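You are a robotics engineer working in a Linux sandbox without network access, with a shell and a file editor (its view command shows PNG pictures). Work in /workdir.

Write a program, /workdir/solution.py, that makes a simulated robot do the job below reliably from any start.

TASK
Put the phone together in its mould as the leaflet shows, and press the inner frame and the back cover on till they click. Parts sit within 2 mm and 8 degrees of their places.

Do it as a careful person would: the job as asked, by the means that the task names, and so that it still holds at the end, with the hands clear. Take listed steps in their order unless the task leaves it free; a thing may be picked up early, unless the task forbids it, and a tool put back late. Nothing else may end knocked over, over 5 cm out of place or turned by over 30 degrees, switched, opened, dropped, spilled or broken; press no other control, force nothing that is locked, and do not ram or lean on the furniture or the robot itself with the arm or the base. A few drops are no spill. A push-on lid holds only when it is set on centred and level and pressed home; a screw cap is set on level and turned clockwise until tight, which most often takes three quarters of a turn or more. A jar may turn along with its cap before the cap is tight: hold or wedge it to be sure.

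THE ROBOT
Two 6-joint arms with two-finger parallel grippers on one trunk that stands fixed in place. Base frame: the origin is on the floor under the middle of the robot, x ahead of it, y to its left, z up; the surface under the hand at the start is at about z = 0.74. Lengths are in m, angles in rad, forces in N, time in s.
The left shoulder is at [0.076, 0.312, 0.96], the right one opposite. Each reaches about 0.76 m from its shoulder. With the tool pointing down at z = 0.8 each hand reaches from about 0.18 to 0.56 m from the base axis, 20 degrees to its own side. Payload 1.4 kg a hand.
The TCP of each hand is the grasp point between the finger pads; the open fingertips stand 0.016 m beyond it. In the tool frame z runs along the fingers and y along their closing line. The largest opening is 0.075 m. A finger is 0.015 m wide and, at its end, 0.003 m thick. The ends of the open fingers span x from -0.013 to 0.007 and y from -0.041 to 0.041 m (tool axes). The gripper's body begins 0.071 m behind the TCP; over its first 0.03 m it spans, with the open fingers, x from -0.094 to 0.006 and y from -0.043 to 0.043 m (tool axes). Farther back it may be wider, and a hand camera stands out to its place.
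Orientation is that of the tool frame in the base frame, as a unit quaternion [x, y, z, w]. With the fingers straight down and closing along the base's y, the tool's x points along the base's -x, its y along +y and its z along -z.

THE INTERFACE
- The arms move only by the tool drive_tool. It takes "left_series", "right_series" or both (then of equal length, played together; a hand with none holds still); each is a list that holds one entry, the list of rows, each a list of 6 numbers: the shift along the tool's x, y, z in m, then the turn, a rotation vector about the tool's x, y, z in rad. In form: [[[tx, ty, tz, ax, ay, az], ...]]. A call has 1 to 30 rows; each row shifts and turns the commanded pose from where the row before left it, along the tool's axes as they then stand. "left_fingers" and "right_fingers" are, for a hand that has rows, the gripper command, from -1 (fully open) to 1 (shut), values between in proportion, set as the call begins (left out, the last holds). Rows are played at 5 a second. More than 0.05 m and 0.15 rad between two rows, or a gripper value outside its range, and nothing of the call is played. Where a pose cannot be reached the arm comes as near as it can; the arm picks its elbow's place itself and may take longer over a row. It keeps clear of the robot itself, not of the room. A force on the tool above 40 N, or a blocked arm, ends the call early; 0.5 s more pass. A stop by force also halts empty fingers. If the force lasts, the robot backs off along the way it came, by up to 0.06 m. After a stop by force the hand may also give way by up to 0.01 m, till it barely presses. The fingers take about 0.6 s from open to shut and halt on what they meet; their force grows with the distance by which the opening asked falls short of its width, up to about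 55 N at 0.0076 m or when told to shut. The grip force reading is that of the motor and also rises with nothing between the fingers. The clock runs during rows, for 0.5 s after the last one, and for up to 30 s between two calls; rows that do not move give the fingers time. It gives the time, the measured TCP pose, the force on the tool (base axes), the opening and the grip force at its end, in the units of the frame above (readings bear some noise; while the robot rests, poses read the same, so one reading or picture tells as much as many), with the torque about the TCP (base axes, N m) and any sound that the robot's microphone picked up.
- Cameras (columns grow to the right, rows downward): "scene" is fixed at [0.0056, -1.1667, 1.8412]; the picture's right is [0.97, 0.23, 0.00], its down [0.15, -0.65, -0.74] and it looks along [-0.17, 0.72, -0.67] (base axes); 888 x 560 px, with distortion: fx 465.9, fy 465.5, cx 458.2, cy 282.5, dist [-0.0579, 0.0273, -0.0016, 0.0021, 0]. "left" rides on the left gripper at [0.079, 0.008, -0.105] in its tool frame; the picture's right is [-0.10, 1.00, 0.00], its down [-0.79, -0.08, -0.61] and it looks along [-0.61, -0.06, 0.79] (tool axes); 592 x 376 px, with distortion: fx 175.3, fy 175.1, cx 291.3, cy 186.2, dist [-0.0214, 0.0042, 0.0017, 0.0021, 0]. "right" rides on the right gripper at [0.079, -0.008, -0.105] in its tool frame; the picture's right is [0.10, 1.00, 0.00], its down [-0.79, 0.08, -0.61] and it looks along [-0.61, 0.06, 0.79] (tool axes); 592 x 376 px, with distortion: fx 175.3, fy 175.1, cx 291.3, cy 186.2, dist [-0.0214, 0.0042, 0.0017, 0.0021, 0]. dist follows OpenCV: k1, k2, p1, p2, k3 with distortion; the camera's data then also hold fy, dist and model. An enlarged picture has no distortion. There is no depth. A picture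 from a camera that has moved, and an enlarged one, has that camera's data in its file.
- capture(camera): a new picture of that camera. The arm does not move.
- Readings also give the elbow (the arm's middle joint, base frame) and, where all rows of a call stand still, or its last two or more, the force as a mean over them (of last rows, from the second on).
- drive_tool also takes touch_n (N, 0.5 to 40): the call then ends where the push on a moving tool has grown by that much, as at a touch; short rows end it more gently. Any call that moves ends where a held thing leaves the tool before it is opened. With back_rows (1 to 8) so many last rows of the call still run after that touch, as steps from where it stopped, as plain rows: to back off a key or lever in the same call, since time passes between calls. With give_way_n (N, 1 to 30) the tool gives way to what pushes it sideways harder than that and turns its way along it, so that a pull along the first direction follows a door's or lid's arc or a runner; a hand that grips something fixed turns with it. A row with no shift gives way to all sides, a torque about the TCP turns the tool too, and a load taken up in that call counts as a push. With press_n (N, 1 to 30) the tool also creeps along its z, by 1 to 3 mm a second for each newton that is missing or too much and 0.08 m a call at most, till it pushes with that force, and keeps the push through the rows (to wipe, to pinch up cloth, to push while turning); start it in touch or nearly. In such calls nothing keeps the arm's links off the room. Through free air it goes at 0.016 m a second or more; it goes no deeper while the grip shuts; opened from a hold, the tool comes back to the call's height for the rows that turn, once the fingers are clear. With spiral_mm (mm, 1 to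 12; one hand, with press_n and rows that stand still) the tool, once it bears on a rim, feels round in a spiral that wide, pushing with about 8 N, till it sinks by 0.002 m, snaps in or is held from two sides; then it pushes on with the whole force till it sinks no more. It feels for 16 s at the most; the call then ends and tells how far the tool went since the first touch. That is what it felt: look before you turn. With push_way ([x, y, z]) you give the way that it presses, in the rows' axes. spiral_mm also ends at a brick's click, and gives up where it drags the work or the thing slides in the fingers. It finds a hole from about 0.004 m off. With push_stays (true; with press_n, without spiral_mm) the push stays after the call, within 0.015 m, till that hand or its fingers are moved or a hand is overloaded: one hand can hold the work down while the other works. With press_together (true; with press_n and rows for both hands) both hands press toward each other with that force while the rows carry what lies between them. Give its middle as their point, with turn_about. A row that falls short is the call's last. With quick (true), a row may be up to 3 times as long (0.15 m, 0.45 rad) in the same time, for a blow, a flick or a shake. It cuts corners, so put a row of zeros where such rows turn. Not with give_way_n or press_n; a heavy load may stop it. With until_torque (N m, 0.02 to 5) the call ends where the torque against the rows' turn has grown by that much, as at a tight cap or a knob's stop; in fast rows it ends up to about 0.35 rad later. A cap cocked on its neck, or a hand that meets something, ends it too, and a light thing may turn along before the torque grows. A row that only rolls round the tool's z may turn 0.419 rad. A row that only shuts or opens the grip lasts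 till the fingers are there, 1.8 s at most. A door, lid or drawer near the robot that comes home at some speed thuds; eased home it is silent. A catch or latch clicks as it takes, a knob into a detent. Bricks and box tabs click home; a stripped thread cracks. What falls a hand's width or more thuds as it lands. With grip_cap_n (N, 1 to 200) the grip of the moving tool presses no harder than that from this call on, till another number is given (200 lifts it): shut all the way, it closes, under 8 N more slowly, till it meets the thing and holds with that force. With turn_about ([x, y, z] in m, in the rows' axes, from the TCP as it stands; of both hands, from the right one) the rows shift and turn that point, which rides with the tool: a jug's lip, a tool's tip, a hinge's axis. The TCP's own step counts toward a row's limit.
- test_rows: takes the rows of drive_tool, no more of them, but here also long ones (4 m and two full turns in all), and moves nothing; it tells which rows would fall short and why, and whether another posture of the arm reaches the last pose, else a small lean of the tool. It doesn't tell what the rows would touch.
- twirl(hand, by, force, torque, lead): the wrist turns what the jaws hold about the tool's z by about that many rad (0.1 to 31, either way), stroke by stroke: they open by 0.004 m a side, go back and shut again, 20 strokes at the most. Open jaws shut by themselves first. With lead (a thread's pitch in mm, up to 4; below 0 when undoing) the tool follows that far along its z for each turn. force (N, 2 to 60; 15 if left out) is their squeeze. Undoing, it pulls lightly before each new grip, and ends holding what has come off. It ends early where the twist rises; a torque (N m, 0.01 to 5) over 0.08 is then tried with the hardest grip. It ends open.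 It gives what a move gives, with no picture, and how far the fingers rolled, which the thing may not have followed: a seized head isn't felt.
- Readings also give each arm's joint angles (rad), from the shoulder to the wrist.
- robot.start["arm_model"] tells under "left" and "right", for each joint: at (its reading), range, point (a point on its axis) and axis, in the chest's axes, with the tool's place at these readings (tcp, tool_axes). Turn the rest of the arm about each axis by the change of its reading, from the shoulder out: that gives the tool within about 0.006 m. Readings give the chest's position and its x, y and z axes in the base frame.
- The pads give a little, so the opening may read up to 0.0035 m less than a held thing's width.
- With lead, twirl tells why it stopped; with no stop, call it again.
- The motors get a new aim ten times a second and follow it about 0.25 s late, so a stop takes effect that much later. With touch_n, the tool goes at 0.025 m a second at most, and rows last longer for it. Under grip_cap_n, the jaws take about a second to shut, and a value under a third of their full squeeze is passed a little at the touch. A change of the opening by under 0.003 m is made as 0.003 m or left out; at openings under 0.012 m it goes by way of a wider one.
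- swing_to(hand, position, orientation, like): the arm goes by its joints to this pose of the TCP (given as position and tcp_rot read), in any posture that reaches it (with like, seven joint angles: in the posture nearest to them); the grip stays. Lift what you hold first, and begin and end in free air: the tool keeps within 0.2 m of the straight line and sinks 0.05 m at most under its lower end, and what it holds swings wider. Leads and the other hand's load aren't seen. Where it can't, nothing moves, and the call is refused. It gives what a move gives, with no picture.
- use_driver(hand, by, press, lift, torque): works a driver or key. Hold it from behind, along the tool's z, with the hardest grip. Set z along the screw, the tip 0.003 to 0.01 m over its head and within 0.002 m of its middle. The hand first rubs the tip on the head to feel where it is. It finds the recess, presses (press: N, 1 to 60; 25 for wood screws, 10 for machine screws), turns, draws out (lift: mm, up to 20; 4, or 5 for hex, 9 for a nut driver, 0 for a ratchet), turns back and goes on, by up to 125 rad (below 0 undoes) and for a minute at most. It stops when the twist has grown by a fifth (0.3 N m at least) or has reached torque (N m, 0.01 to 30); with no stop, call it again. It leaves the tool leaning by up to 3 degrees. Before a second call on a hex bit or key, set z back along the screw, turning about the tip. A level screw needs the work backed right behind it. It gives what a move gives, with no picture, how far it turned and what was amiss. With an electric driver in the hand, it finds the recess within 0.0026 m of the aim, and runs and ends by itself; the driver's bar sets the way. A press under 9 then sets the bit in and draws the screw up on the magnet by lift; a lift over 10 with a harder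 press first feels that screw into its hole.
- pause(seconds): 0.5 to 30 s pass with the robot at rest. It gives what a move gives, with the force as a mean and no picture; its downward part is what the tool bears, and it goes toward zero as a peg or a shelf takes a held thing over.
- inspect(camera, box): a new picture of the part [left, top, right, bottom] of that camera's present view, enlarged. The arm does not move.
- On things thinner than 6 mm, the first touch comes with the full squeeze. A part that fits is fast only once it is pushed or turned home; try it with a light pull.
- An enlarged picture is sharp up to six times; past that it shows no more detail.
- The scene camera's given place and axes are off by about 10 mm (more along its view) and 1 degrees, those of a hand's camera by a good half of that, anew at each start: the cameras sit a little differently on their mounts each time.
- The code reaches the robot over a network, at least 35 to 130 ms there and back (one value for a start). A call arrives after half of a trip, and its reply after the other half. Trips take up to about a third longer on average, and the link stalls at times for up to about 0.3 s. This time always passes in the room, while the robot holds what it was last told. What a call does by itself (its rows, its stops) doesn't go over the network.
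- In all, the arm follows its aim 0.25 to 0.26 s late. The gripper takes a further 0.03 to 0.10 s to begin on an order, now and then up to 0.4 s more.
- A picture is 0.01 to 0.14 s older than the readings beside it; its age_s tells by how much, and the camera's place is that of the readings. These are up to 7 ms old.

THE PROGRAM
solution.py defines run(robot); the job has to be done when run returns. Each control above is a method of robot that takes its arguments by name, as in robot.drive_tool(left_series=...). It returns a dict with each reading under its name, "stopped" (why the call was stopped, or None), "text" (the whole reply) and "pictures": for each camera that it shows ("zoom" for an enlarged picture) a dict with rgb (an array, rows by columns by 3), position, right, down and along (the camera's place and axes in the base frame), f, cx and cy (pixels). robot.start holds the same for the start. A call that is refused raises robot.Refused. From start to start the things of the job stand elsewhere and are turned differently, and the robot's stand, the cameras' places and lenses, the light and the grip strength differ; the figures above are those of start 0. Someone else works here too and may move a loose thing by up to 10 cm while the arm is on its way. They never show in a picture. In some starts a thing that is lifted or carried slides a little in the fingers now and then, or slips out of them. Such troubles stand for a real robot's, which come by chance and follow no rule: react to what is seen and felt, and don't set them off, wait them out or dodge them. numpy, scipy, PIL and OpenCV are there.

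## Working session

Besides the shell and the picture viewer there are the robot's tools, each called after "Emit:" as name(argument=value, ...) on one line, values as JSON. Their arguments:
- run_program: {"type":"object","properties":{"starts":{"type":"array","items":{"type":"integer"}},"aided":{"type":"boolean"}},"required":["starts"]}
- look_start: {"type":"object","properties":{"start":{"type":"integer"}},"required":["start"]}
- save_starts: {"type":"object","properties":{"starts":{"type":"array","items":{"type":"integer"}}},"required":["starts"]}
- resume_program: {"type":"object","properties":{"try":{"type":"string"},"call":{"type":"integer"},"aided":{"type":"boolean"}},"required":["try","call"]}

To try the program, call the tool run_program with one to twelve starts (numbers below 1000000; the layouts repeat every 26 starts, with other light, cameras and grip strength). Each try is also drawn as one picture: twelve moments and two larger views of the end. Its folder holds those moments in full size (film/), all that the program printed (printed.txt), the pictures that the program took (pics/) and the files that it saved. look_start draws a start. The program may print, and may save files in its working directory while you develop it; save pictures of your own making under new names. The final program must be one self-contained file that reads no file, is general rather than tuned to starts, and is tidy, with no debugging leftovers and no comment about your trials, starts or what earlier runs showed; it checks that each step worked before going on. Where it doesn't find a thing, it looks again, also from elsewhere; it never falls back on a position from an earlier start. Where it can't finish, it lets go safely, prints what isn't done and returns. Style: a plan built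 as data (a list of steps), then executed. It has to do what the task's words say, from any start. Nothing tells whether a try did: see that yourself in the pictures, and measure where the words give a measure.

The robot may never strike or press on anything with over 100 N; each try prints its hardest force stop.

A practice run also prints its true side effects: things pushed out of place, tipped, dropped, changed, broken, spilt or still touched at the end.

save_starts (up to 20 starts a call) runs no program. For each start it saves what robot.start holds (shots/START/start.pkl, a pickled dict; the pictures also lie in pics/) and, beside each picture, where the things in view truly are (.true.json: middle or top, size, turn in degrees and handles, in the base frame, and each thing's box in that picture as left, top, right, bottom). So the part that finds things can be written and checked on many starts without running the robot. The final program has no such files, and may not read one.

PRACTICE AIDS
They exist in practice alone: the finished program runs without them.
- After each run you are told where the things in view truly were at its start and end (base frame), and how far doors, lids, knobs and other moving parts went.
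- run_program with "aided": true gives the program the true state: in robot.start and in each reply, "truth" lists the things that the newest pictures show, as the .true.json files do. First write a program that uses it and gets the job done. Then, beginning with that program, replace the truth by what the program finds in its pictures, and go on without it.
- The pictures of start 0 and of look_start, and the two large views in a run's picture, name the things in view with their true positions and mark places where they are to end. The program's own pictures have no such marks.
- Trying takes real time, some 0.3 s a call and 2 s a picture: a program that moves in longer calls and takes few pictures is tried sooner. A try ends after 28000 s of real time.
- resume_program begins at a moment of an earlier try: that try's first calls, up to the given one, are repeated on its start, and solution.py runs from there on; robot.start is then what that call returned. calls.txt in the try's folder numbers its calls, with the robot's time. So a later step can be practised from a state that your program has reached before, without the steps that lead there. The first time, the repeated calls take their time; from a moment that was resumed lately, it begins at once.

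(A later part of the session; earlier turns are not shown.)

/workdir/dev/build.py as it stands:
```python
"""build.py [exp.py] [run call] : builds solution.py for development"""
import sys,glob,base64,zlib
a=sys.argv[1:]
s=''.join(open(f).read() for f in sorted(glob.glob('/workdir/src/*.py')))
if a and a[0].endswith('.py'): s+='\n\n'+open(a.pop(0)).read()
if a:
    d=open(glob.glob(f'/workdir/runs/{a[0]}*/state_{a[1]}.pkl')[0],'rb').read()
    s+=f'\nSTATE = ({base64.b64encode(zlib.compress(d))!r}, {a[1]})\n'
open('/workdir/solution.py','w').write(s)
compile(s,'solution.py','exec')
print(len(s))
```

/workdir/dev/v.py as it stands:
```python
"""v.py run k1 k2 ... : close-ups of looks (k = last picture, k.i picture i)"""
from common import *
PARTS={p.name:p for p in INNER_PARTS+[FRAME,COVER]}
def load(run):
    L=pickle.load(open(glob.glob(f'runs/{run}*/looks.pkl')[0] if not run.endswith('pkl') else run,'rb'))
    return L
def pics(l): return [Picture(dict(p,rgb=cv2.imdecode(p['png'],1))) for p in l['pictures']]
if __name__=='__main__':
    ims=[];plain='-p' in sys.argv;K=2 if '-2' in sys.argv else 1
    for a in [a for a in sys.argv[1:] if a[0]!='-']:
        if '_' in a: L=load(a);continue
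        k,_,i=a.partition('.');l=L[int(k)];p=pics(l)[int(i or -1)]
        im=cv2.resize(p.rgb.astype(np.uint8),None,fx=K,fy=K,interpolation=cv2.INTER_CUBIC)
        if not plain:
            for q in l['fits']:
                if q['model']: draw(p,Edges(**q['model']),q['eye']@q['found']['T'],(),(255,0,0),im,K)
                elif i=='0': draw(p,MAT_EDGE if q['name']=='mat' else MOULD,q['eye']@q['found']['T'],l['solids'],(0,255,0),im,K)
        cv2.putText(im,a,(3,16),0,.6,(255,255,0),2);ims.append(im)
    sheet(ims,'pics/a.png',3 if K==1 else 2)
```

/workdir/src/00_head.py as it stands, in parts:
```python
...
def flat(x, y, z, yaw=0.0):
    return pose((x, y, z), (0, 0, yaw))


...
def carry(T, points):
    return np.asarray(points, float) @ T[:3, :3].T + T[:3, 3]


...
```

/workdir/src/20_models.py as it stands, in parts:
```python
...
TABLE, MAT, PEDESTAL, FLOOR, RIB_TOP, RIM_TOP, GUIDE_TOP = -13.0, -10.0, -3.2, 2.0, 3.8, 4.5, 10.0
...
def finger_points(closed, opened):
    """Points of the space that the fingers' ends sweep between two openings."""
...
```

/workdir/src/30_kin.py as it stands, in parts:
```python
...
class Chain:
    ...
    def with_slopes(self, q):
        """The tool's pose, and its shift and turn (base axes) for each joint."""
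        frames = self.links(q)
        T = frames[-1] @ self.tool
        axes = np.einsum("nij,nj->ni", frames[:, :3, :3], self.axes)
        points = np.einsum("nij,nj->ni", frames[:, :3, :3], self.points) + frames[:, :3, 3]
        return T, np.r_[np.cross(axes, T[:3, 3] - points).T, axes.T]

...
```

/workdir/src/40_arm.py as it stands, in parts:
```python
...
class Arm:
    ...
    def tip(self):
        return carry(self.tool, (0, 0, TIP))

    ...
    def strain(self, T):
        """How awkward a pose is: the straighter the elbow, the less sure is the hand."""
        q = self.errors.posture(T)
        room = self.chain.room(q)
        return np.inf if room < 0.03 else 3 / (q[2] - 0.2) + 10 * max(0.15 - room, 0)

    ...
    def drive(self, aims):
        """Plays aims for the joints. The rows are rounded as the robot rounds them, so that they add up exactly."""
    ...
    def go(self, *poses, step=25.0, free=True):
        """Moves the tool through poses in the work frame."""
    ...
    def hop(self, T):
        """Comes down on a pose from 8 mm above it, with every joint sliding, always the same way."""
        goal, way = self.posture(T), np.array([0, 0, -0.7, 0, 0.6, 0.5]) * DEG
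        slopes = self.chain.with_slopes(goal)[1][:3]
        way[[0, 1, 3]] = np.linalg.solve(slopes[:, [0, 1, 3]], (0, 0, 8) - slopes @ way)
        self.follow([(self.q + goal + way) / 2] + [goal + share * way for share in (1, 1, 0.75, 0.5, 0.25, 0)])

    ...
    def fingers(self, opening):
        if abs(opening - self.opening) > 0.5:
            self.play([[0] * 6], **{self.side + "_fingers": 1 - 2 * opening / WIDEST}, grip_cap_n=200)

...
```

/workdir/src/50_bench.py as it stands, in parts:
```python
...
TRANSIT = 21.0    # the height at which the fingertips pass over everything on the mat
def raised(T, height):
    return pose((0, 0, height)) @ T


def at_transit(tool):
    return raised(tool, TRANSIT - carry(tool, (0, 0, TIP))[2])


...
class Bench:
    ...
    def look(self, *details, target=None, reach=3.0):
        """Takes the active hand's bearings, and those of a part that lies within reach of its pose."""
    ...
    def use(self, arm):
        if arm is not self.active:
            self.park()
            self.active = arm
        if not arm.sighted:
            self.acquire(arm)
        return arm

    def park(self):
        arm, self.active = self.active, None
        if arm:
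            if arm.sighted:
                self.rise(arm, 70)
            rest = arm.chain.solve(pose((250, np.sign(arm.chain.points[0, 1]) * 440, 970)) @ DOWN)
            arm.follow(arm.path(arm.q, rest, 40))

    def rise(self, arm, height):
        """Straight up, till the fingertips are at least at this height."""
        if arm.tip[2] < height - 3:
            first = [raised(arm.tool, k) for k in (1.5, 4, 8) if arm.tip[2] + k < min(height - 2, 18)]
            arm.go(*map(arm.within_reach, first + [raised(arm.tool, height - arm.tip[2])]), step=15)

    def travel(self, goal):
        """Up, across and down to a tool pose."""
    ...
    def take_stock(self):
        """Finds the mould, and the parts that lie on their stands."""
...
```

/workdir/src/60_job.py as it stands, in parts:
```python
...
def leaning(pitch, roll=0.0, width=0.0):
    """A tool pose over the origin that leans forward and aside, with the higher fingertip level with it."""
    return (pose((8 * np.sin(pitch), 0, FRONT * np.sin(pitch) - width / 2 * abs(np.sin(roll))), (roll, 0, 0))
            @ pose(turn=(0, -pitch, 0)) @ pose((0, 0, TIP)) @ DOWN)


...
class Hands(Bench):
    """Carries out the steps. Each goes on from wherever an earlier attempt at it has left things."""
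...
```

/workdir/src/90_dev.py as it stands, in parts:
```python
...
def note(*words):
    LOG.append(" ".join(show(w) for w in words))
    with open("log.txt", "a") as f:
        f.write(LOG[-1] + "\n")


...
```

```bash
cd /workdir && cat dev/common.py; cat dev/w.py; python3 dev/v.py 027_start5 112.0 112 103.0 103 -2
```

```text
import glob,pickle,sys,time,os
os.chdir('/workdir')
import numpy as np
np.set_printoptions(precision=2,suppress=True,linewidth=220)
def source(upto=89): return ''.join(open(f).read() for f in sorted(glob.glob('/workdir/src/*.py')) if int(f.split('/')[-1][:2])<=upto)
exec(compile(source(),'src','exec'),globals())
def read_cam(c): return from_axes([c['right'],c['down'],c['along']],1000*np.array(c['position']))
def loadex(path,pre=''):
    V={}
    log,mv=pickle.load(open(path,'rb'))
    for tag,P,r in log:
        c=r['pictures']['zoom'];c['reply']={k:v for k,v in r.items() if k not in('pictures','text')}
        V.setdefault(pre+tag,[]).append(c)
    return V
def draw(p,model,T,solids=(),col=(255,0,0),im=None,k=2):
    if im is None: im=cv2.resize(p.rgb.astype(np.uint8),None,fx=k,fy=k,interpolation=cv2.INTER_CUBIC)
    P=carry(T,model.seen_from(inv(T)[:3,3]));P=P[~hidden(P,np.zeros(3),solids)&p.shows(P)]
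    for u in p.project(P):
        cv2.circle(im,tuple(np.rint(((u+.5)*k-.5)*16).astype(int).tolist()),14,col,-1,cv2.LINE_AA,4)
    return im
def sheet(ims,out,cols=3):
    h=max(i.shape[0] for i in ims);w=max(i.shape[1] for i in ims);W=np.zeros((h*((len(ims)+cols-1)//cols),w*cols,3),np.uint8)
    for k,i in enumerate(ims): W[k//cols*h:k//cols*h+i.shape[0],k%cols*w:k%cols*w+i.shape[1]]=np.nan_to_num(i).clip(0,255)
    cv2.imwrite(out,W[...,::-1])
D6=np.array([1,1,1,1/DEG,1/DEG,1/DEG])
"""w.py run k... : wide picture of looks with met (green) / unmet (red) mat samples"""
from v import *
ims=[]
for a in sys.argv[1:]:
    if '_' in a: L=load(a);continue
    l=L[int(a)];ps=pics(l);p=ps[0];K=1.5
    im=cv2.resize(p.rgb.astype(np.uint8),None,fx=K,fy=K,interpolation=cv2.INTER_CUBIC)
    T=inv(l['tool']@l['mount'])
    for model in (MAT_EDGE,):
        P=model.seen_from(inv(T)[:3,3]);C=carry(T,P);ok=~hidden(C,np.zeros(3),l['solids'])&p.shows(C,4)
        pr=Probe(p,P[ok],model[ok],T,0.45);off,clear=pr.matches();met=clear&(np.abs(off)<np.maximum(.2*pr.scale,.7))
        for u,m,c in zip(p.project(C[ok]),met,clear):
            cv2.circle(im,tuple(np.rint(((u+.5)*K-.5)*16).astype(int).tolist()),16,(0,255,0) if m else (255,255,0) if c else (255,0,0),-1,cv2.LINE_AA,4)
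    cv2.putText(im,a,(3,16),0,.6,(255,255,0),2);ims.append(im)
sheet(ims,'pics/a.png',2)
```

View /workdir/pics/a.png

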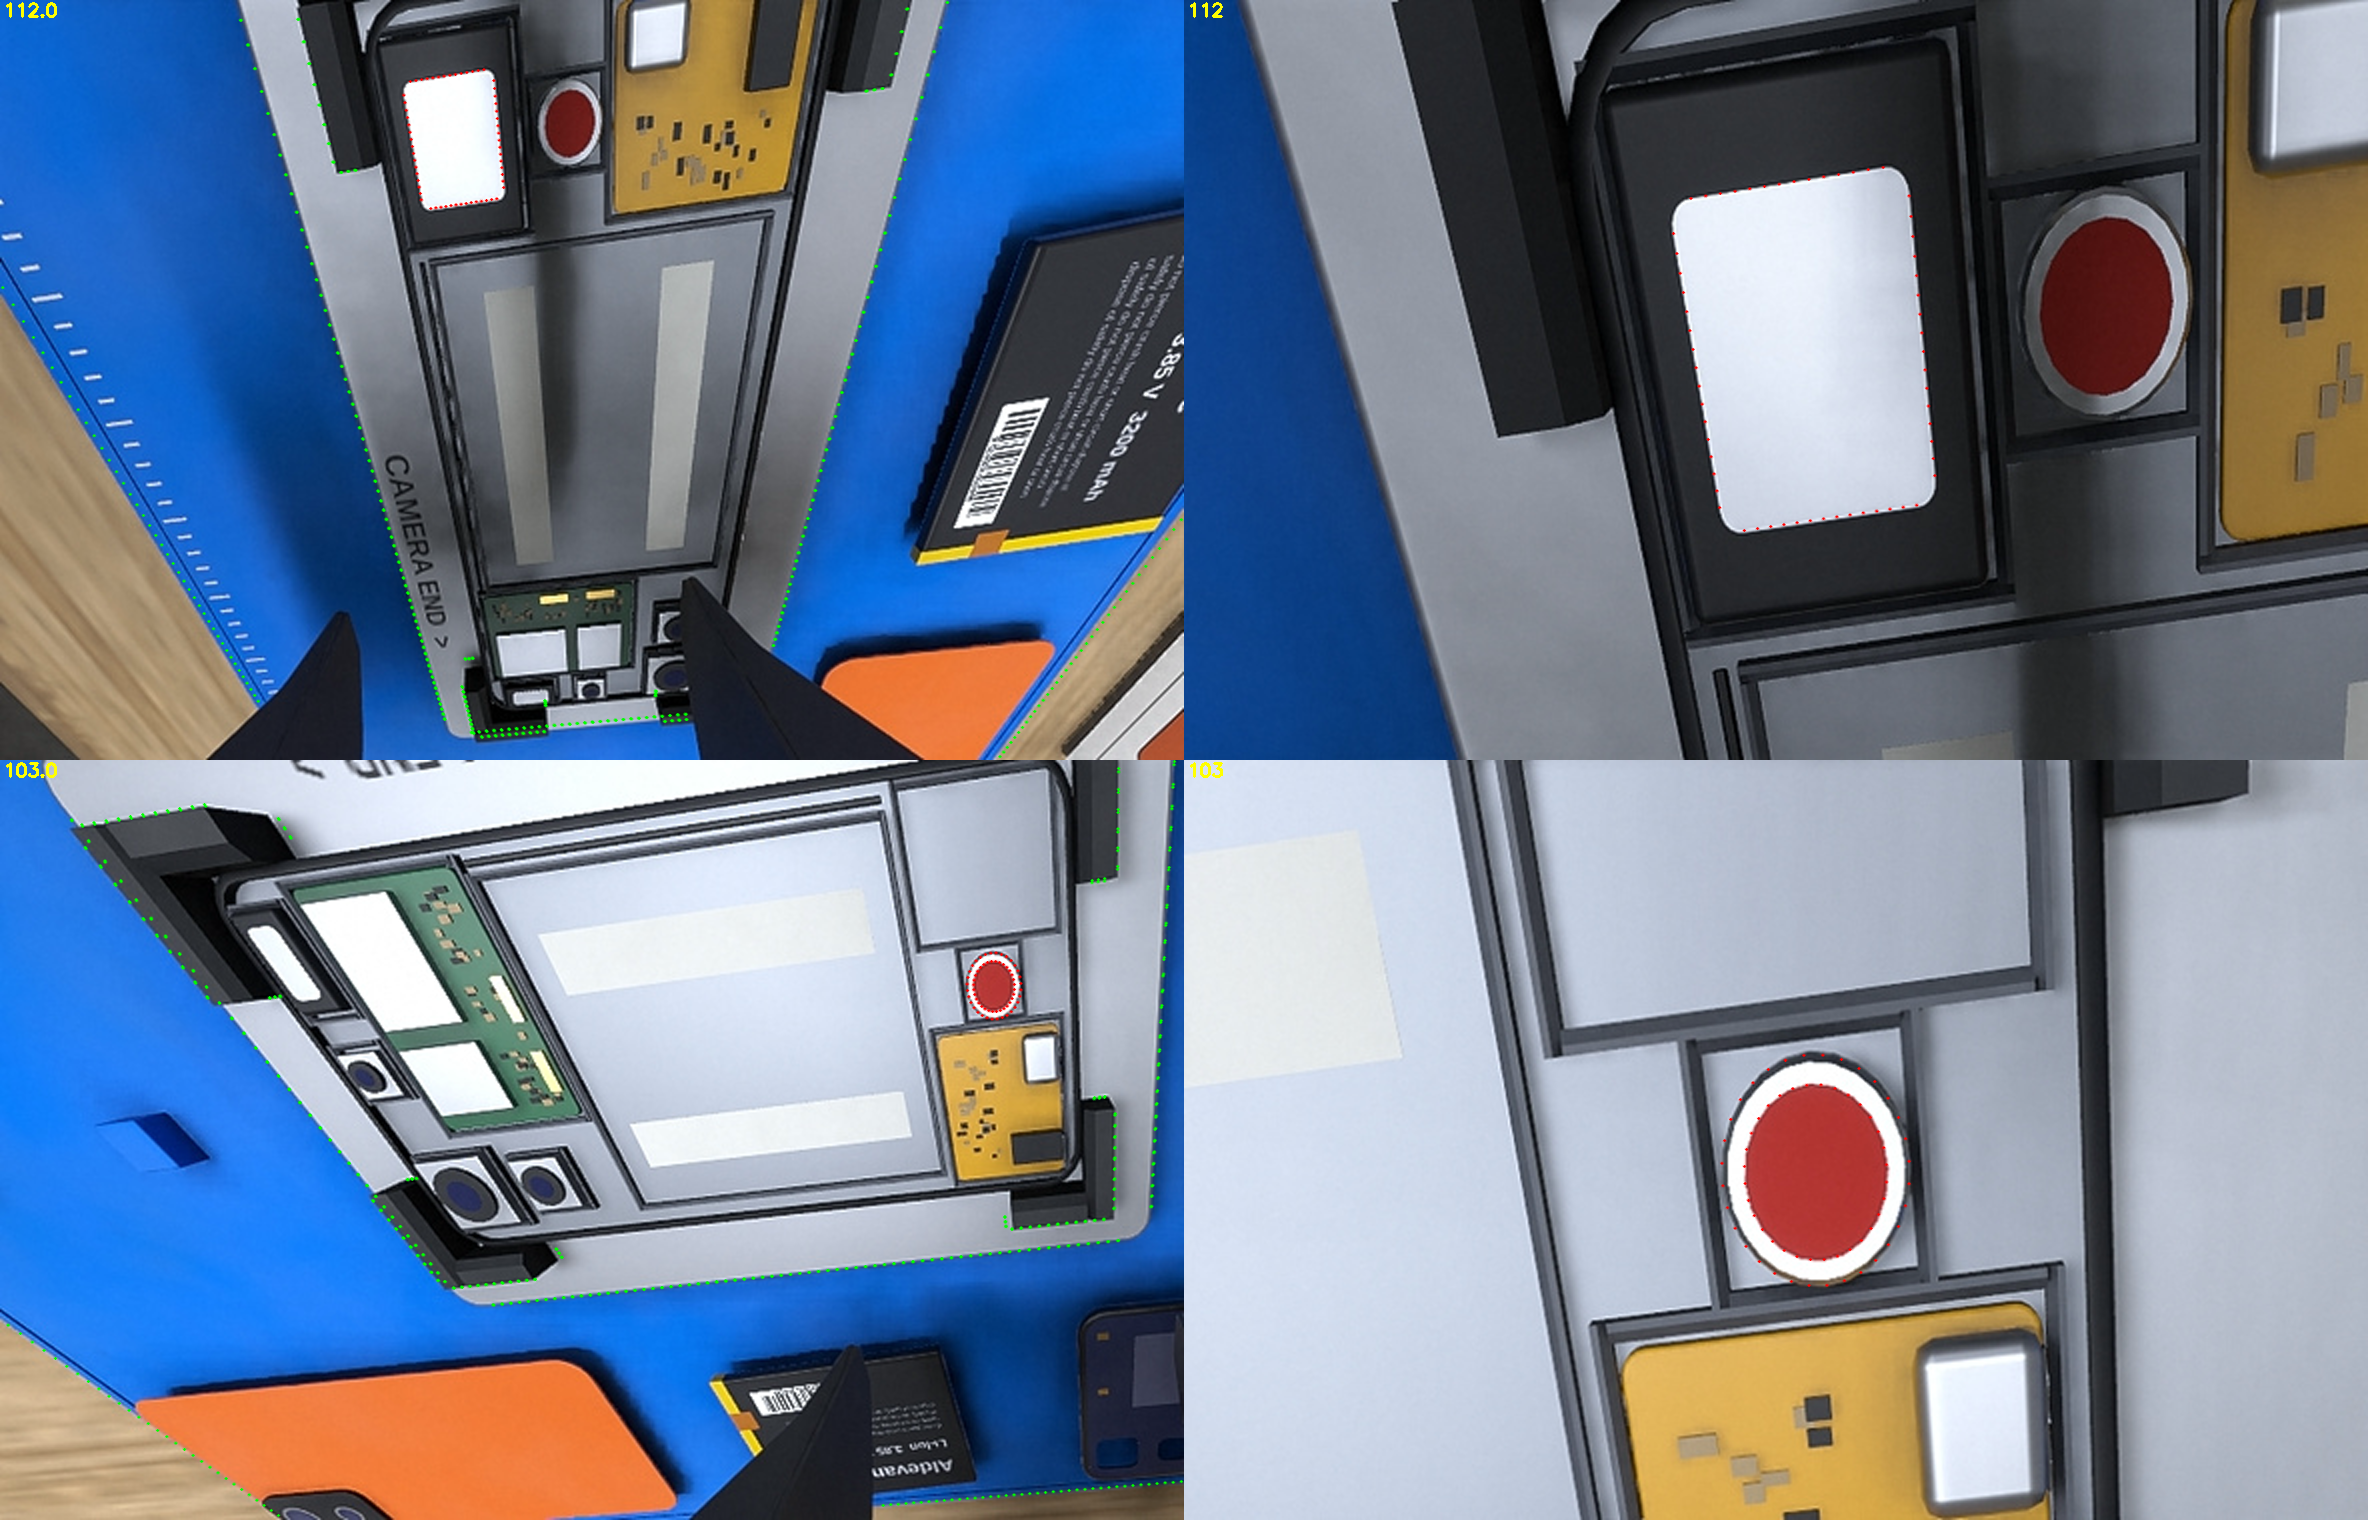

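```bash
cd /workdir && cat dev/k2.py; cat dev/plan.py; grep -h "CLOSED\|IN HAND" runs/027_start5/log.txt | head -3; python3 dev/v.py 027_start5 5 17 35 36 44 45 -2
```

```text
"""offline test of the bearings on stored looks with disturbed beliefs"""
from v import *
import io,copy
class Fake:
    def __init__(s,st): s.start=st
    def swing_to(s,**k): return s.start
rng=np.random.default_rng(0)
SD=float(sys.argv[1]) if len(sys.argv)>1 else .4
P=dict(zip([p.name for p in INNER_PARTS+[FRAME,COVER]],[(150,-55,3),(-140,-55,-4),(140,5,6),(200,5,-2),(205,-80,-4),(205,-40,3),(-140,5,0),(-200,-55,6),(0,108,3),(-148,105,0),(148,105,0)]))
bad=0;n=0
for run in ('020_start5','020_start3','020_start9','020_start18'):
    L=load(run);s=int(run.split('start')[1]);st=pickle.load(open(f'shots/{s}/start.pkl','rb'))
    Bench.find_mats=lambda self:[np.eye(4)]
    seen=set();gone=set()
    for k,l in enumerate(L):
        if l['held']: gone.add(l['held'])
        if 'tool' not in l or not l['fits'] or l['fits'][0]['name']!='mat' or l['mould'] is None or l['held']: continue
        tip=carry(l['tool'],(0,0,TIP));key=(l['side'],)+tuple((tip/(40,40,15)).round())
        if key in seen or tip[2]>100 or (s==9 and 87<=k<=91) or (s==18 and k in(38,44)): continue
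        seen.add(key);out=[]
        for rep in range(4):
            b=Bench(Fake(st));arm=b.active=b.arms[l['side']=='left'];arm.q=l['q'];arm.mount=l['mount'];arm.opening=l['opening']
            arm.errors=Errors(arm.chain,arm.chain.forward(arm.q)@inv(l['tool']))
            b.belief.reset(arm,np.r_[[SD*DEG]*6,np.zeros(6),[.1*DEG]*2,.1,.1,.1,0]);arm.errors.x[:6]=rng.normal(0,SD*DEG,6)*(rep>0)
            b.belief.put('mould',l['mould'],[.3,.3,0,0,0,.002]);b.mould_known=True
            for p in INNER_PARTS+[FRAME,COVER]:
                u,v,w=P[p.name]
                if p.name in l['fitted']: b.fitted.add(p)
                elif p.name not in gone: b.suppose(p,flat(u+rng.normal(0,.3),v-20+rng.normal(0,.3),PEDESTAL,w*DEG),.3,0,0,.005);b.loose.add(p)
            b.sight=lambda pts,d: Sight(pics(l),inv(arm.tool@arm.mount),b.blinds())
            rec=[];f0=Sight.fit
            def fit(self,*a,**kw):
                f=f0(self,*a,**kw);rec.append(f);return f
            Sight.fit=fit;t=time.time();before=arm.tip
            try: b.bearings_by_mat([],None);ok=''
            except Trouble: ok='!'
            Sight.fit=f0
            rec[0]=max(rec[:3],key=lambda f:f.count);out.append((ok,rec[0].share,rec[0].count,arm.tip-tip,np.linalg.norm(before-tip)))
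        ref=out[0][3];n+=3;bad+=sum(np.abs(o[3]-ref).max()>1 for o in out[1:])
        if '-v' in sys.argv or any(o[0] or np.abs(o[3]-ref).max()>.6 for o in out): print(run[4:],k,tip.round(),ref.round(1),'%.2f/%d'%out[0][1:3],' | '.join('%s%.2f %.0f>%.1f'%(o[0],o[1],o[4],np.abs(o[3]-ref).max()) for o in out[1:]),'%.1fs'%(time.time()-t))
print(bad,n)
"""offline test of the grip planner on the true layouts"""
from common import *
import json
class R:
    def swing_to(s,**k): return s.start
P=dict(zip([p.name for p in INNER_PARTS+[FRAME,COVER]],[(150,-55,3),(-140,-55,-4),(140,5,6),(200,5,-2),(205,-80,-4),(205,-40,3),(-140,5,0),(-200,-55,6),(0,108,3),(-148,105,0),(148,105,0)]))
L={4:(393,-65,-90),8:(393,-15,-90),24:(443,-65,-90),17:(443,-15,-90),0:(443,85,-90),2:(443,135,-90),9:(493,-15,-90),20:(493,35,-90),6:(493,85,-90),18:(493,135,-90),3:(430,338,-45)}
for s in ([int(a) for a in sys.argv[1:]] or L):
    r=R();r.start=pickle.load(open(f'shots/{s}/start.pkl','rb'));x,y,a=L[s]
    W=flat(x,y,753,a*DEG)@pose((0,20,0))
    Bench.find_mats=lambda self:[W]
    b=Hands(r);b.belief.put('mould',flat(0,-20,0),np.zeros(6));b.mould_known=True
    for p in INNER_PARTS+[FRAME,COVER]:
        u,v,w=P[p.name];b.suppose(p,flat(u,v-20,PEDESTAL,w*DEG),1,0,0,0);b.loose.add(p);b.stands[p]=block(0,0,*np.multiply(p.size[:2],.75),MAT-PEDESTAL,0)@inv(b.poses[p])
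    print('start',s,L[s])
    for p in INNER_PARTS+[FRAME,COVER]:
        t=time.time()
        try:
            g=b.choose_grip(p);lean=twist(inv(g.spot)@g.tool@DOWN)*D6
            rooms=[g.arm.errors.posture(T@g.tool)[2] for T in (b.lying(p),b.seat(p)) for h in (0,15)]
            print('  %-15s %s q%4.0f xy %5.1f %5.1f z %.1f roll %2.0f pitch %3.0f hover %.1f cost %.1f elbow %.2f %.2f cpu %.1f'%(p.name,g.arm.side[0],yaw_of(g.spot)/DEG,*g.spot[:3,3],lean[3],-lean[4],b.lift_at_seat(p,g.tool,g.width,2.5,b.obstacles(p)),g.cost,min(rooms[:2]),min(rooms[2:]),time.time()-t))
            b.active=g.arm
        except Trouble as e: print('  ',e,time.time()-t)
        b.loose.discard(p);b.fitted.add(p)
  CLOSED at [0.14 0.33 -0.28 -0.02 0.17 0.03] opening 38.00 of 34
  CLOSED at [1.03 0.15 -0.22 0.02 -0.13 0.32] opening 38.00 of 34
  CLOSED at [-0.02 0.77 -0.53 0.16 0.19 0.07] opening 35.50 of 34
```

View /workdir/pics/a.png

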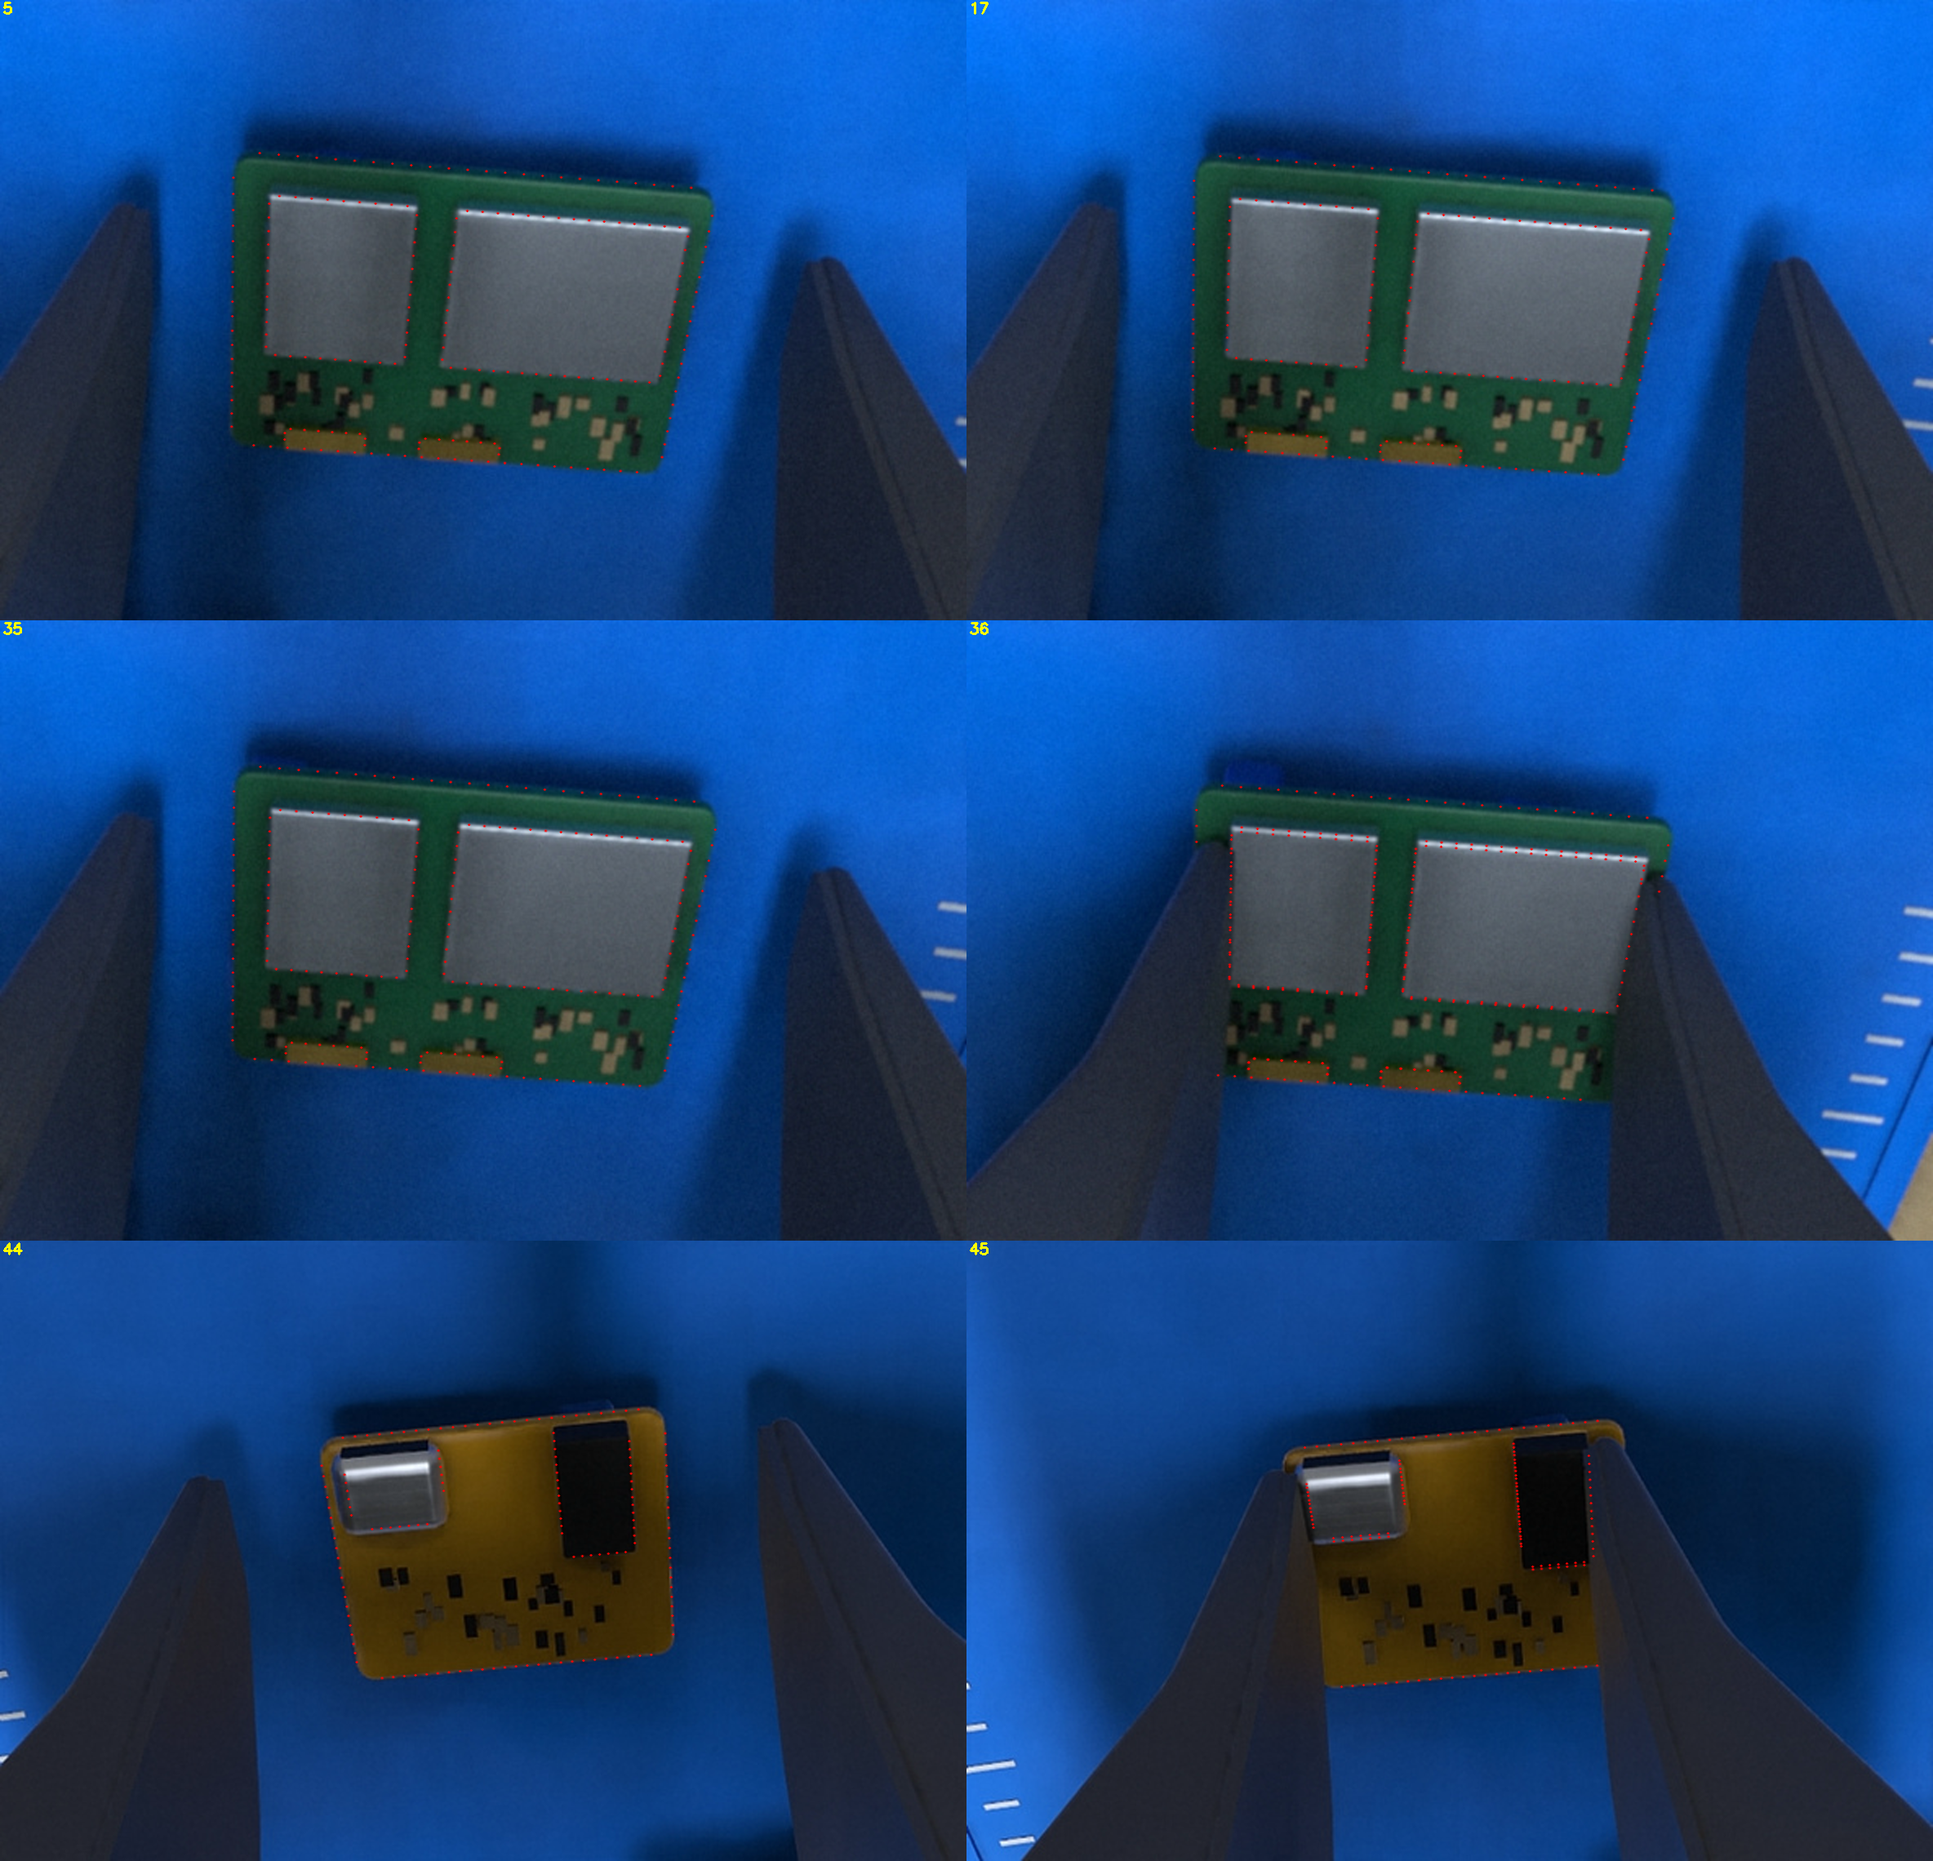

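```bash
cd /workdir && cat > exp/touch.py <<'E'
def plain_run(robot):
    h = Hands(robot)
    for arm in h.arms:
        h.active = arm
        h.park()
    h.take_stock()
    for arm in h.arms:
        s = 1 if arm.side == "right" else -1
        h.use(arm)
        for name, point, yaw in (("floor", carry(h.mould, (-8, 0, FLOOR)), np.pi / 2), ("mat", (140 * s, -45, MAT), np.pi / 2 + s * 1.2), ("floor", carry(h.mould, (-8, 0, FLOOR)), np.pi / 2 + s * np.pi / 2)):
            try:
                T = flat(*point, yaw) @ leaning(0)
                if arm.strain(raised(T, 12)) > 20:
                    note("SKIP", name); continue
                h.travel(at_transit(T))
                arm.fingers(10 if name == "mat" else 12)
                h.look()
                arm.go(raised(T, 8), step=7)
                arm.hop(raised(T, 3))
                h.look()
                arm.go(raised(T, -1), step=1.5, free=False)
                start, frame = arm.q, arm.errors.frame()
                S, slopes = arm.chain.with_slopes(start)
                force = frame[:3, :3] @ (0, 0, -5)
                aim = start + slopes.T @ np.r_[force, 0, 0, 0] / arm.STIFFNESS
                z0 = arm.tip[2]
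                arm.drive(np.r_[np.linspace(start, aim, 5)[1:], [aim, aim]] + arm.bias)
                z1 = arm.tip[2]
                h.look()
                low = carry(arm.tool, finger_points(arm.opening, arm.opening))[:, 2].min()
                note("TOUCH", arm.side, name, "before", z0 - point[2], "pushed", z1 - point[2], "seen", arm.tip[2] - point[2], "lowest", low - point[2])
                arm.drive(np.linspace(aim, start, 6)[1:] + arm.bias)
                h.rise(arm, TRANSIT)
            except Trouble:
                h.rise(arm, TRANSIT)
    h.park()
E
python3 dev/build.py exp/touch.py
```

```text
89044
```

Emit:
run_program(starts=[5,4,8,17,0,24], aided=true)

```text
start 5: the program ran to its end; ended at 178 s after 106 calls; force stops 0; side effects: none; picture: runs/028_start5/film.png
truly, at the start (base frame, m): green logic board middle [0.338, -0.165, 0.752], turned -87.0 degrees; yellow charging board middle [0.338, 0.125, 0.752], turned -94.0 degrees; large rear camera middle [0.398, -0.155, 0.753], turned -84.0 degrees; small rear camera middle [0.398, -0.215, 0.753], turned -92.0 degrees; tiny selfie camera middle [0.353, -0.22, 0.752], turned -87.0 degrees; earpiece middle [0.313, -0.22, 0.752], turned -94.0 degrees; loudspeaker middle [0.338, 0.185, 0.752], turned -84.0 degrees; vibration motor middle [0.398, 0.125, 0.752], turned -92.0 degrees; slim battery middle [0.501, -0.015, 0.752], turned -87.0 degrees; dark blue inner frame middle [0.498, 0.133, 0.752], turned -90.0 degrees; orange back cover middle [0.498, -0.163, 0.752], turned -90.0 degrees; stripped phone chassis middle [0.393, -0.015, 0.755], turned -90.0 degrees; aluminium phone mould middle [0.393, -0.015, 0.753], turned -90.0 degrees; blue parts mat middle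 [0.413, -0.015, 0.745], turned -90.0 degrees; phone leaflet middle [0.673, 0.044, 0.873], turned -91.0 degrees
truly, at the end (base frame, m): green logic board middle [0.338, -0.165, 0.752], turned -87.0 degrees; yellow charging board middle [0.338, 0.125, 0.752], turned -94.0 degrees; large rear camera middle [0.398, -0.155, 0.753], turned -84.0 degrees; small rear camera middle [0.398, -0.215, 0.753], turned -92.0 degrees; tiny selfie camera middle [0.353, -0.22, 0.752], turned -87.0 degrees; earpiece middle [0.313, -0.22, 0.752], turned -94.0 degrees; loudspeaker middle [0.338, 0.185, 0.752], turned -84.0 degrees; vibration motor middle [0.398, 0.125, 0.752], turned -92.0 degrees; slim battery middle [0.501, -0.015, 0.752], turned -87.0 degrees; dark blue inner frame middle [0.498, 0.133, 0.752], turned -90.0 degrees; orange back cover middle [0.498, -0.163, 0.752], turned -90.0 degrees; red phone middle [0.601, -0.66, 0.807], turned -90.0 degrees

start 4: the program ran to its end; ended at 164 s after 92 calls; force stops 0; side effects: none; picture: runs/028_start4/film.png
truly, at the start (base frame, m): green logic board middle [0.338, -0.215, 0.752], turned -87.0 degrees; yellow charging board middle [0.338, 0.075, 0.752], turned -94.0 degrees; large rear camera middle [0.398, -0.205, 0.753], turned -84.0 degrees; small rear camera middle [0.398, -0.265, 0.753], turned -92.0 degrees; tiny selfie camera middle [0.353, -0.27, 0.752], turned -87.0 degrees; earpiece middle [0.313, -0.27, 0.752], turned -94.0 degrees; loudspeaker middle [0.338, 0.135, 0.752], turned -84.0 degrees; vibration motor middle [0.398, 0.075, 0.752], turned -92.0 degrees; slim battery middle [0.501, -0.065, 0.752], turned -87.0 degrees; dark blue inner frame middle [0.498, 0.083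, 0.752], turned -90.0 degrees; orange back cover middle [0.498, -0.213, 0.752], turned -90.0 degrees; stripped phone chassis middle [0.393, -0.065, 0.755], turned -90.0 degrees; aluminium phone mould middle [0.393, -0.065, 0.753], turned -90.0 degrees; blue parts mat middle [0.413, -0.065, 0.745], turned -90.0 degrees; phone leaflet middle [0.677, 0.061, 0.873], turned -93.0 degrees
truly, at the end (base frame, m): green logic board middle [0.338, -0.215, 0.752], turned -87.0 degrees; yellow charging board middle [0.338, 0.075, 0.752], turned -94.0 degrees; large rear camera middle [0.398, -0.205, 0.753], turned -84.0 degrees; small rear camera middle [0.398, -0.265, 0.753], turned -92.0 degrees; earpiece middle [0.313, -0.27, 0.752], turned -94.0 degrees; loudspeaker middle [0.338, 0.135, 0.752], turned -84.0 degrees; vibration motor middle [0.398, 0.075, 0.752], turned -92.0 degrees; slim battery middle [0.501, -0.065, 0.752], turned -87.0 degrees; dark blue inner frame middle [0.498, 0.083, 0.752], turned -90.0 degrees; orange back cover middle [0.498, -0.213, 0.752], turned -90.0 degrees

start 8: the program ran to its end; ended at 190 s after 107 calls; force stops 0; side effects: none; picture: runs/028_start8/film.png
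truly, at the start (base frame, m): green logic board middle [0.338, -0.165, 0.752], turned -87.0 degrees; yellow charging board middle [0.338, 0.125, 0.752], turned -94.0 degrees; large rear camera middle [0.398, -0.155, 0.753], turned -84.0 degrees; small rear camera middle [0.398, -0.215, 0.753], turned -92.0 degrees; tiny selfie camera middle [0.353, -0.22, 0.752], turned -87.0 degrees; earpiece middle [0.313, -0.22, 0.752], turned -94.0 degrees; loudspeaker middle [0.338, 0.185, 0.752], turned -84.0 degrees; vibration motor middle [0.398, 0.125, 0.752], turned -92.0 degrees; slim battery middle [0.501, -0.015, 0.752], turned -87.0 degrees; dark blue inner frame middle [0.498, 0.133, 0.752], turned -90.0 degrees; orange back cover middle [0.498, -0.163, 0.752], turned -90.0 degrees; stripped phone chassis middle [0.393, -0.015, 0.755], turned -90.0 degrees; aluminium phone mould middle [0.393, -0.015, 0.753], turned -90.0 degrees; blue parts mat middle [0.413, -0.015, 0.745], turned -90.0 degrees
truly, at the end (base frame, m): green logic board middle [0.338, -0.165, 0.752], turned -87.0 degrees; yellow charging board middle [0.338, 0.125, 0.752], turned -94.0 degrees; large rear camera middle [0.398, -0.155, 0.753], turned -84.0 degrees; small rear camera middle [0.398, -0.215, 0.753], turned -92.0 degrees; earpiece middle [0.313, -0.22, 0.752], turned -94.0 degrees; loudspeaker middle [0.338, 0.185, 0.752], turned -84.0 degrees; vibration motor middle [0.398, 0.125, 0.752], turned -92.0 degrees; slim battery middle [0.501, -0.015, 0.752], turned -87.0 degrees; dark blue inner frame middle [0.498, 0.133, 0.752], turned -90.0 degrees; orange back cover middle [0.498, -0.163, 0.752], turned -90.0 degrees; red phone middle [0.601, -0.66, 0.807], turned -90.0 degrees

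start 17: the program ran to its end; ended at 190 s after 106 calls; force stops 0; side effects: none; picture: runs/028_start17/film.png
truly, at the start (base frame, m): green logic board middle [0.388, -0.165, 0.752], turned -87.0 degrees; yellow charging board middle [0.388, 0.125, 0.752], turned -94.0 degrees; large rear camera middle [0.448, -0.155, 0.753], turned -84.0 degrees; small rear camera middle [0.448, -0.215, 0.753], turned -92.0 degrees; earpiece middle [0.363, -0.22, 0.752], turned -94.0 degrees; loudspeaker middle [0.388, 0.185, 0.752], turned -84.0 degrees; slim battery middle [0.551, -0.015, 0.752], turned -87.0 degrees; dark blue inner frame middle [0.548, 0.133, 0.752], turned -90.0 degrees; orange back cover middle [0.548, -0.163, 0.752], turned -90.0 degrees; stripped phone chassis middle [0.443, -0.015, 0.755], turned -90.0 degrees; aluminium phone mould middle [0.443, -0.015, 0.753], turned -90.0 degrees; blue parts mat middle [0.463, -0.015, 0.745], turned -90.0 degrees; phone leaflet middle [0.751, 0.046, 0.873], turned -78.0 degrees
truly, at the end (base frame, m): green logic board middle [0.388, -0.165, 0.752], turned -87.0 degrees; yellow charging board middle [0.388, 0.125, 0.752], turned -94.0 degrees; large rear camera middle [0.448, -0.155, 0.753], turned -84.0 degrees; small rear camera middle [0.448, -0.215, 0.753], turned -92.0 degrees; earpiece middle [0.363, -0.22, 0.752], turned -94.0 degrees; loudspeaker middle [0.388, 0.185, 0.752], turned -84.0 degrees; slim battery middle [0.551, -0.015, 0.752], turned -87.0 degrees; dark blue inner frame middle [0.548, 0.133, 0.752], turned -90.0 degrees; orange back cover middle [0.548, -0.163, 0.752], turned -90.0 degrees

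start 0: the program ran to its end; ended at 138 s after 82 calls; force stops 0; side effects: none; picture: runs/028_start0/film.png
truly, at the start (base frame, m): green logic board middle [0.388, -0.065, 0.752], turned -87.0 degrees; yellow charging board middle [0.388, 0.225, 0.752], turned -94.0 degrees; large rear camera middle [0.448, -0.055, 0.753], turned -84.0 degrees; small rear camera middle [0.448, -0.115, 0.753], turned -92.0 degrees; earpiece middle [0.363, -0.12, 0.752], turned -94.0 degrees; loudspeaker middle [0.388, 0.285, 0.752], turned -84.0 degrees; slim battery middle [0.551, 0.085, 0.752], turned -87.0 degrees; dark blue inner frame middle [0.548, 0.233, 0.752], turned -90.0 degrees; orange back cover middle [0.548, -0.063, 0.752], turned -90.0 degrees; stripped phone chassis middle [0.443, 0.085, 0.755], turned -90.0 degrees; aluminium phone mould middle [0.443, 0.085, 0.753], turned -90.0 degrees; blue parts mat middle [0.463, 0.085, 0.745], turned -90.0 degrees
truly, at the end (base frame, m): green logic board middle [0.387, -0.065, 0.752], turned -86.0 degrees; yellow charging board middle [0.388, 0.225, 0.752], turned -94.0 degrees; large rear camera middle [0.448, -0.055, 0.753], turned -84.0 degrees; small rear camera middle [0.448, -0.115, 0.753], turned -92.0 degrees; earpiece middle [0.363, -0.12, 0.752], turned -94.0 degrees; loudspeaker middle [0.388, 0.285, 0.752], turned -84.0 degrees; slim battery middle [0.551, 0.085, 0.752], turned -87.0 degrees; dark blue inner frame middle [0.548, 0.233, 0.752], turned -90.0 degrees; orange back cover middle [0.548, -0.063, 0.752], turned -90.0 degrees; red phone middle [0.651, -0.56, 0.807], turned -90.0 degrees

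start 24: the program ran to its end; ended at 144 s after 85 calls; force stops 0; side effects: none; picture: runs/028_start24/film.png
truly, at the start (base frame, m): green logic board middle [0.388, -0.215, 0.752], turned -87.0 degrees; yellow charging board middle [0.388, 0.075, 0.752], turned -94.0 degrees; large rear camera middle [0.448, -0.205, 0.753], turned -84.0 degrees; small rear camera middle [0.448, -0.265, 0.753], turned -92.0 degrees; earpiece middle [0.363, -0.27, 0.752], turned -94.0 degrees; loudspeaker middle [0.388, 0.135, 0.752], turned -84.0 degrees; slim battery middle [0.551, -0.065, 0.752], turned -87.0 degrees; dark blue inner frame middle [0.548, 0.083, 0.752], turned -90.0 degrees; orange back cover middle [0.548, -0.213, 0.752], turned -90.0 degrees; stripped phone chassis middle [0.443, -0.065, 0.755], turned -90.0 degrees; aluminium phone mould middle [0.443, -0.065, 0.753], turned -90.0 degrees; blue parts mat middle [0.463, -0.065, 0.745], turned -90.0 degrees
truly, at the end (base frame, m): green logic board middle [0.388, -0.215, 0.752], turned -87.0 degrees; yellow charging board middle [0.388, 0.075, 0.752], turned -94.0 degrees; large rear camera middle [0.448, -0.205, 0.753], turned -84.0 degrees; small rear camera middle [0.448, -0.265, 0.753], turned -92.0 degrees; earpiece middle [0.363, -0.27, 0.752], turned -94.0 degrees; loudspeaker middle [0.388, 0.135, 0.752], turned -84.0 degrees; vibration motor middle [0.448, 0.075, 0.752], turned -92.0 degrees; slim battery middle [0.551, -0.065, 0.752], turned -87.0 degrees; dark blue inner frame middle [0.548, 0.083, 0.752], turned -90.0 degrees; orange back cover middle [0.548, -0.213, 0.752], turned -90.0 degrees
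```

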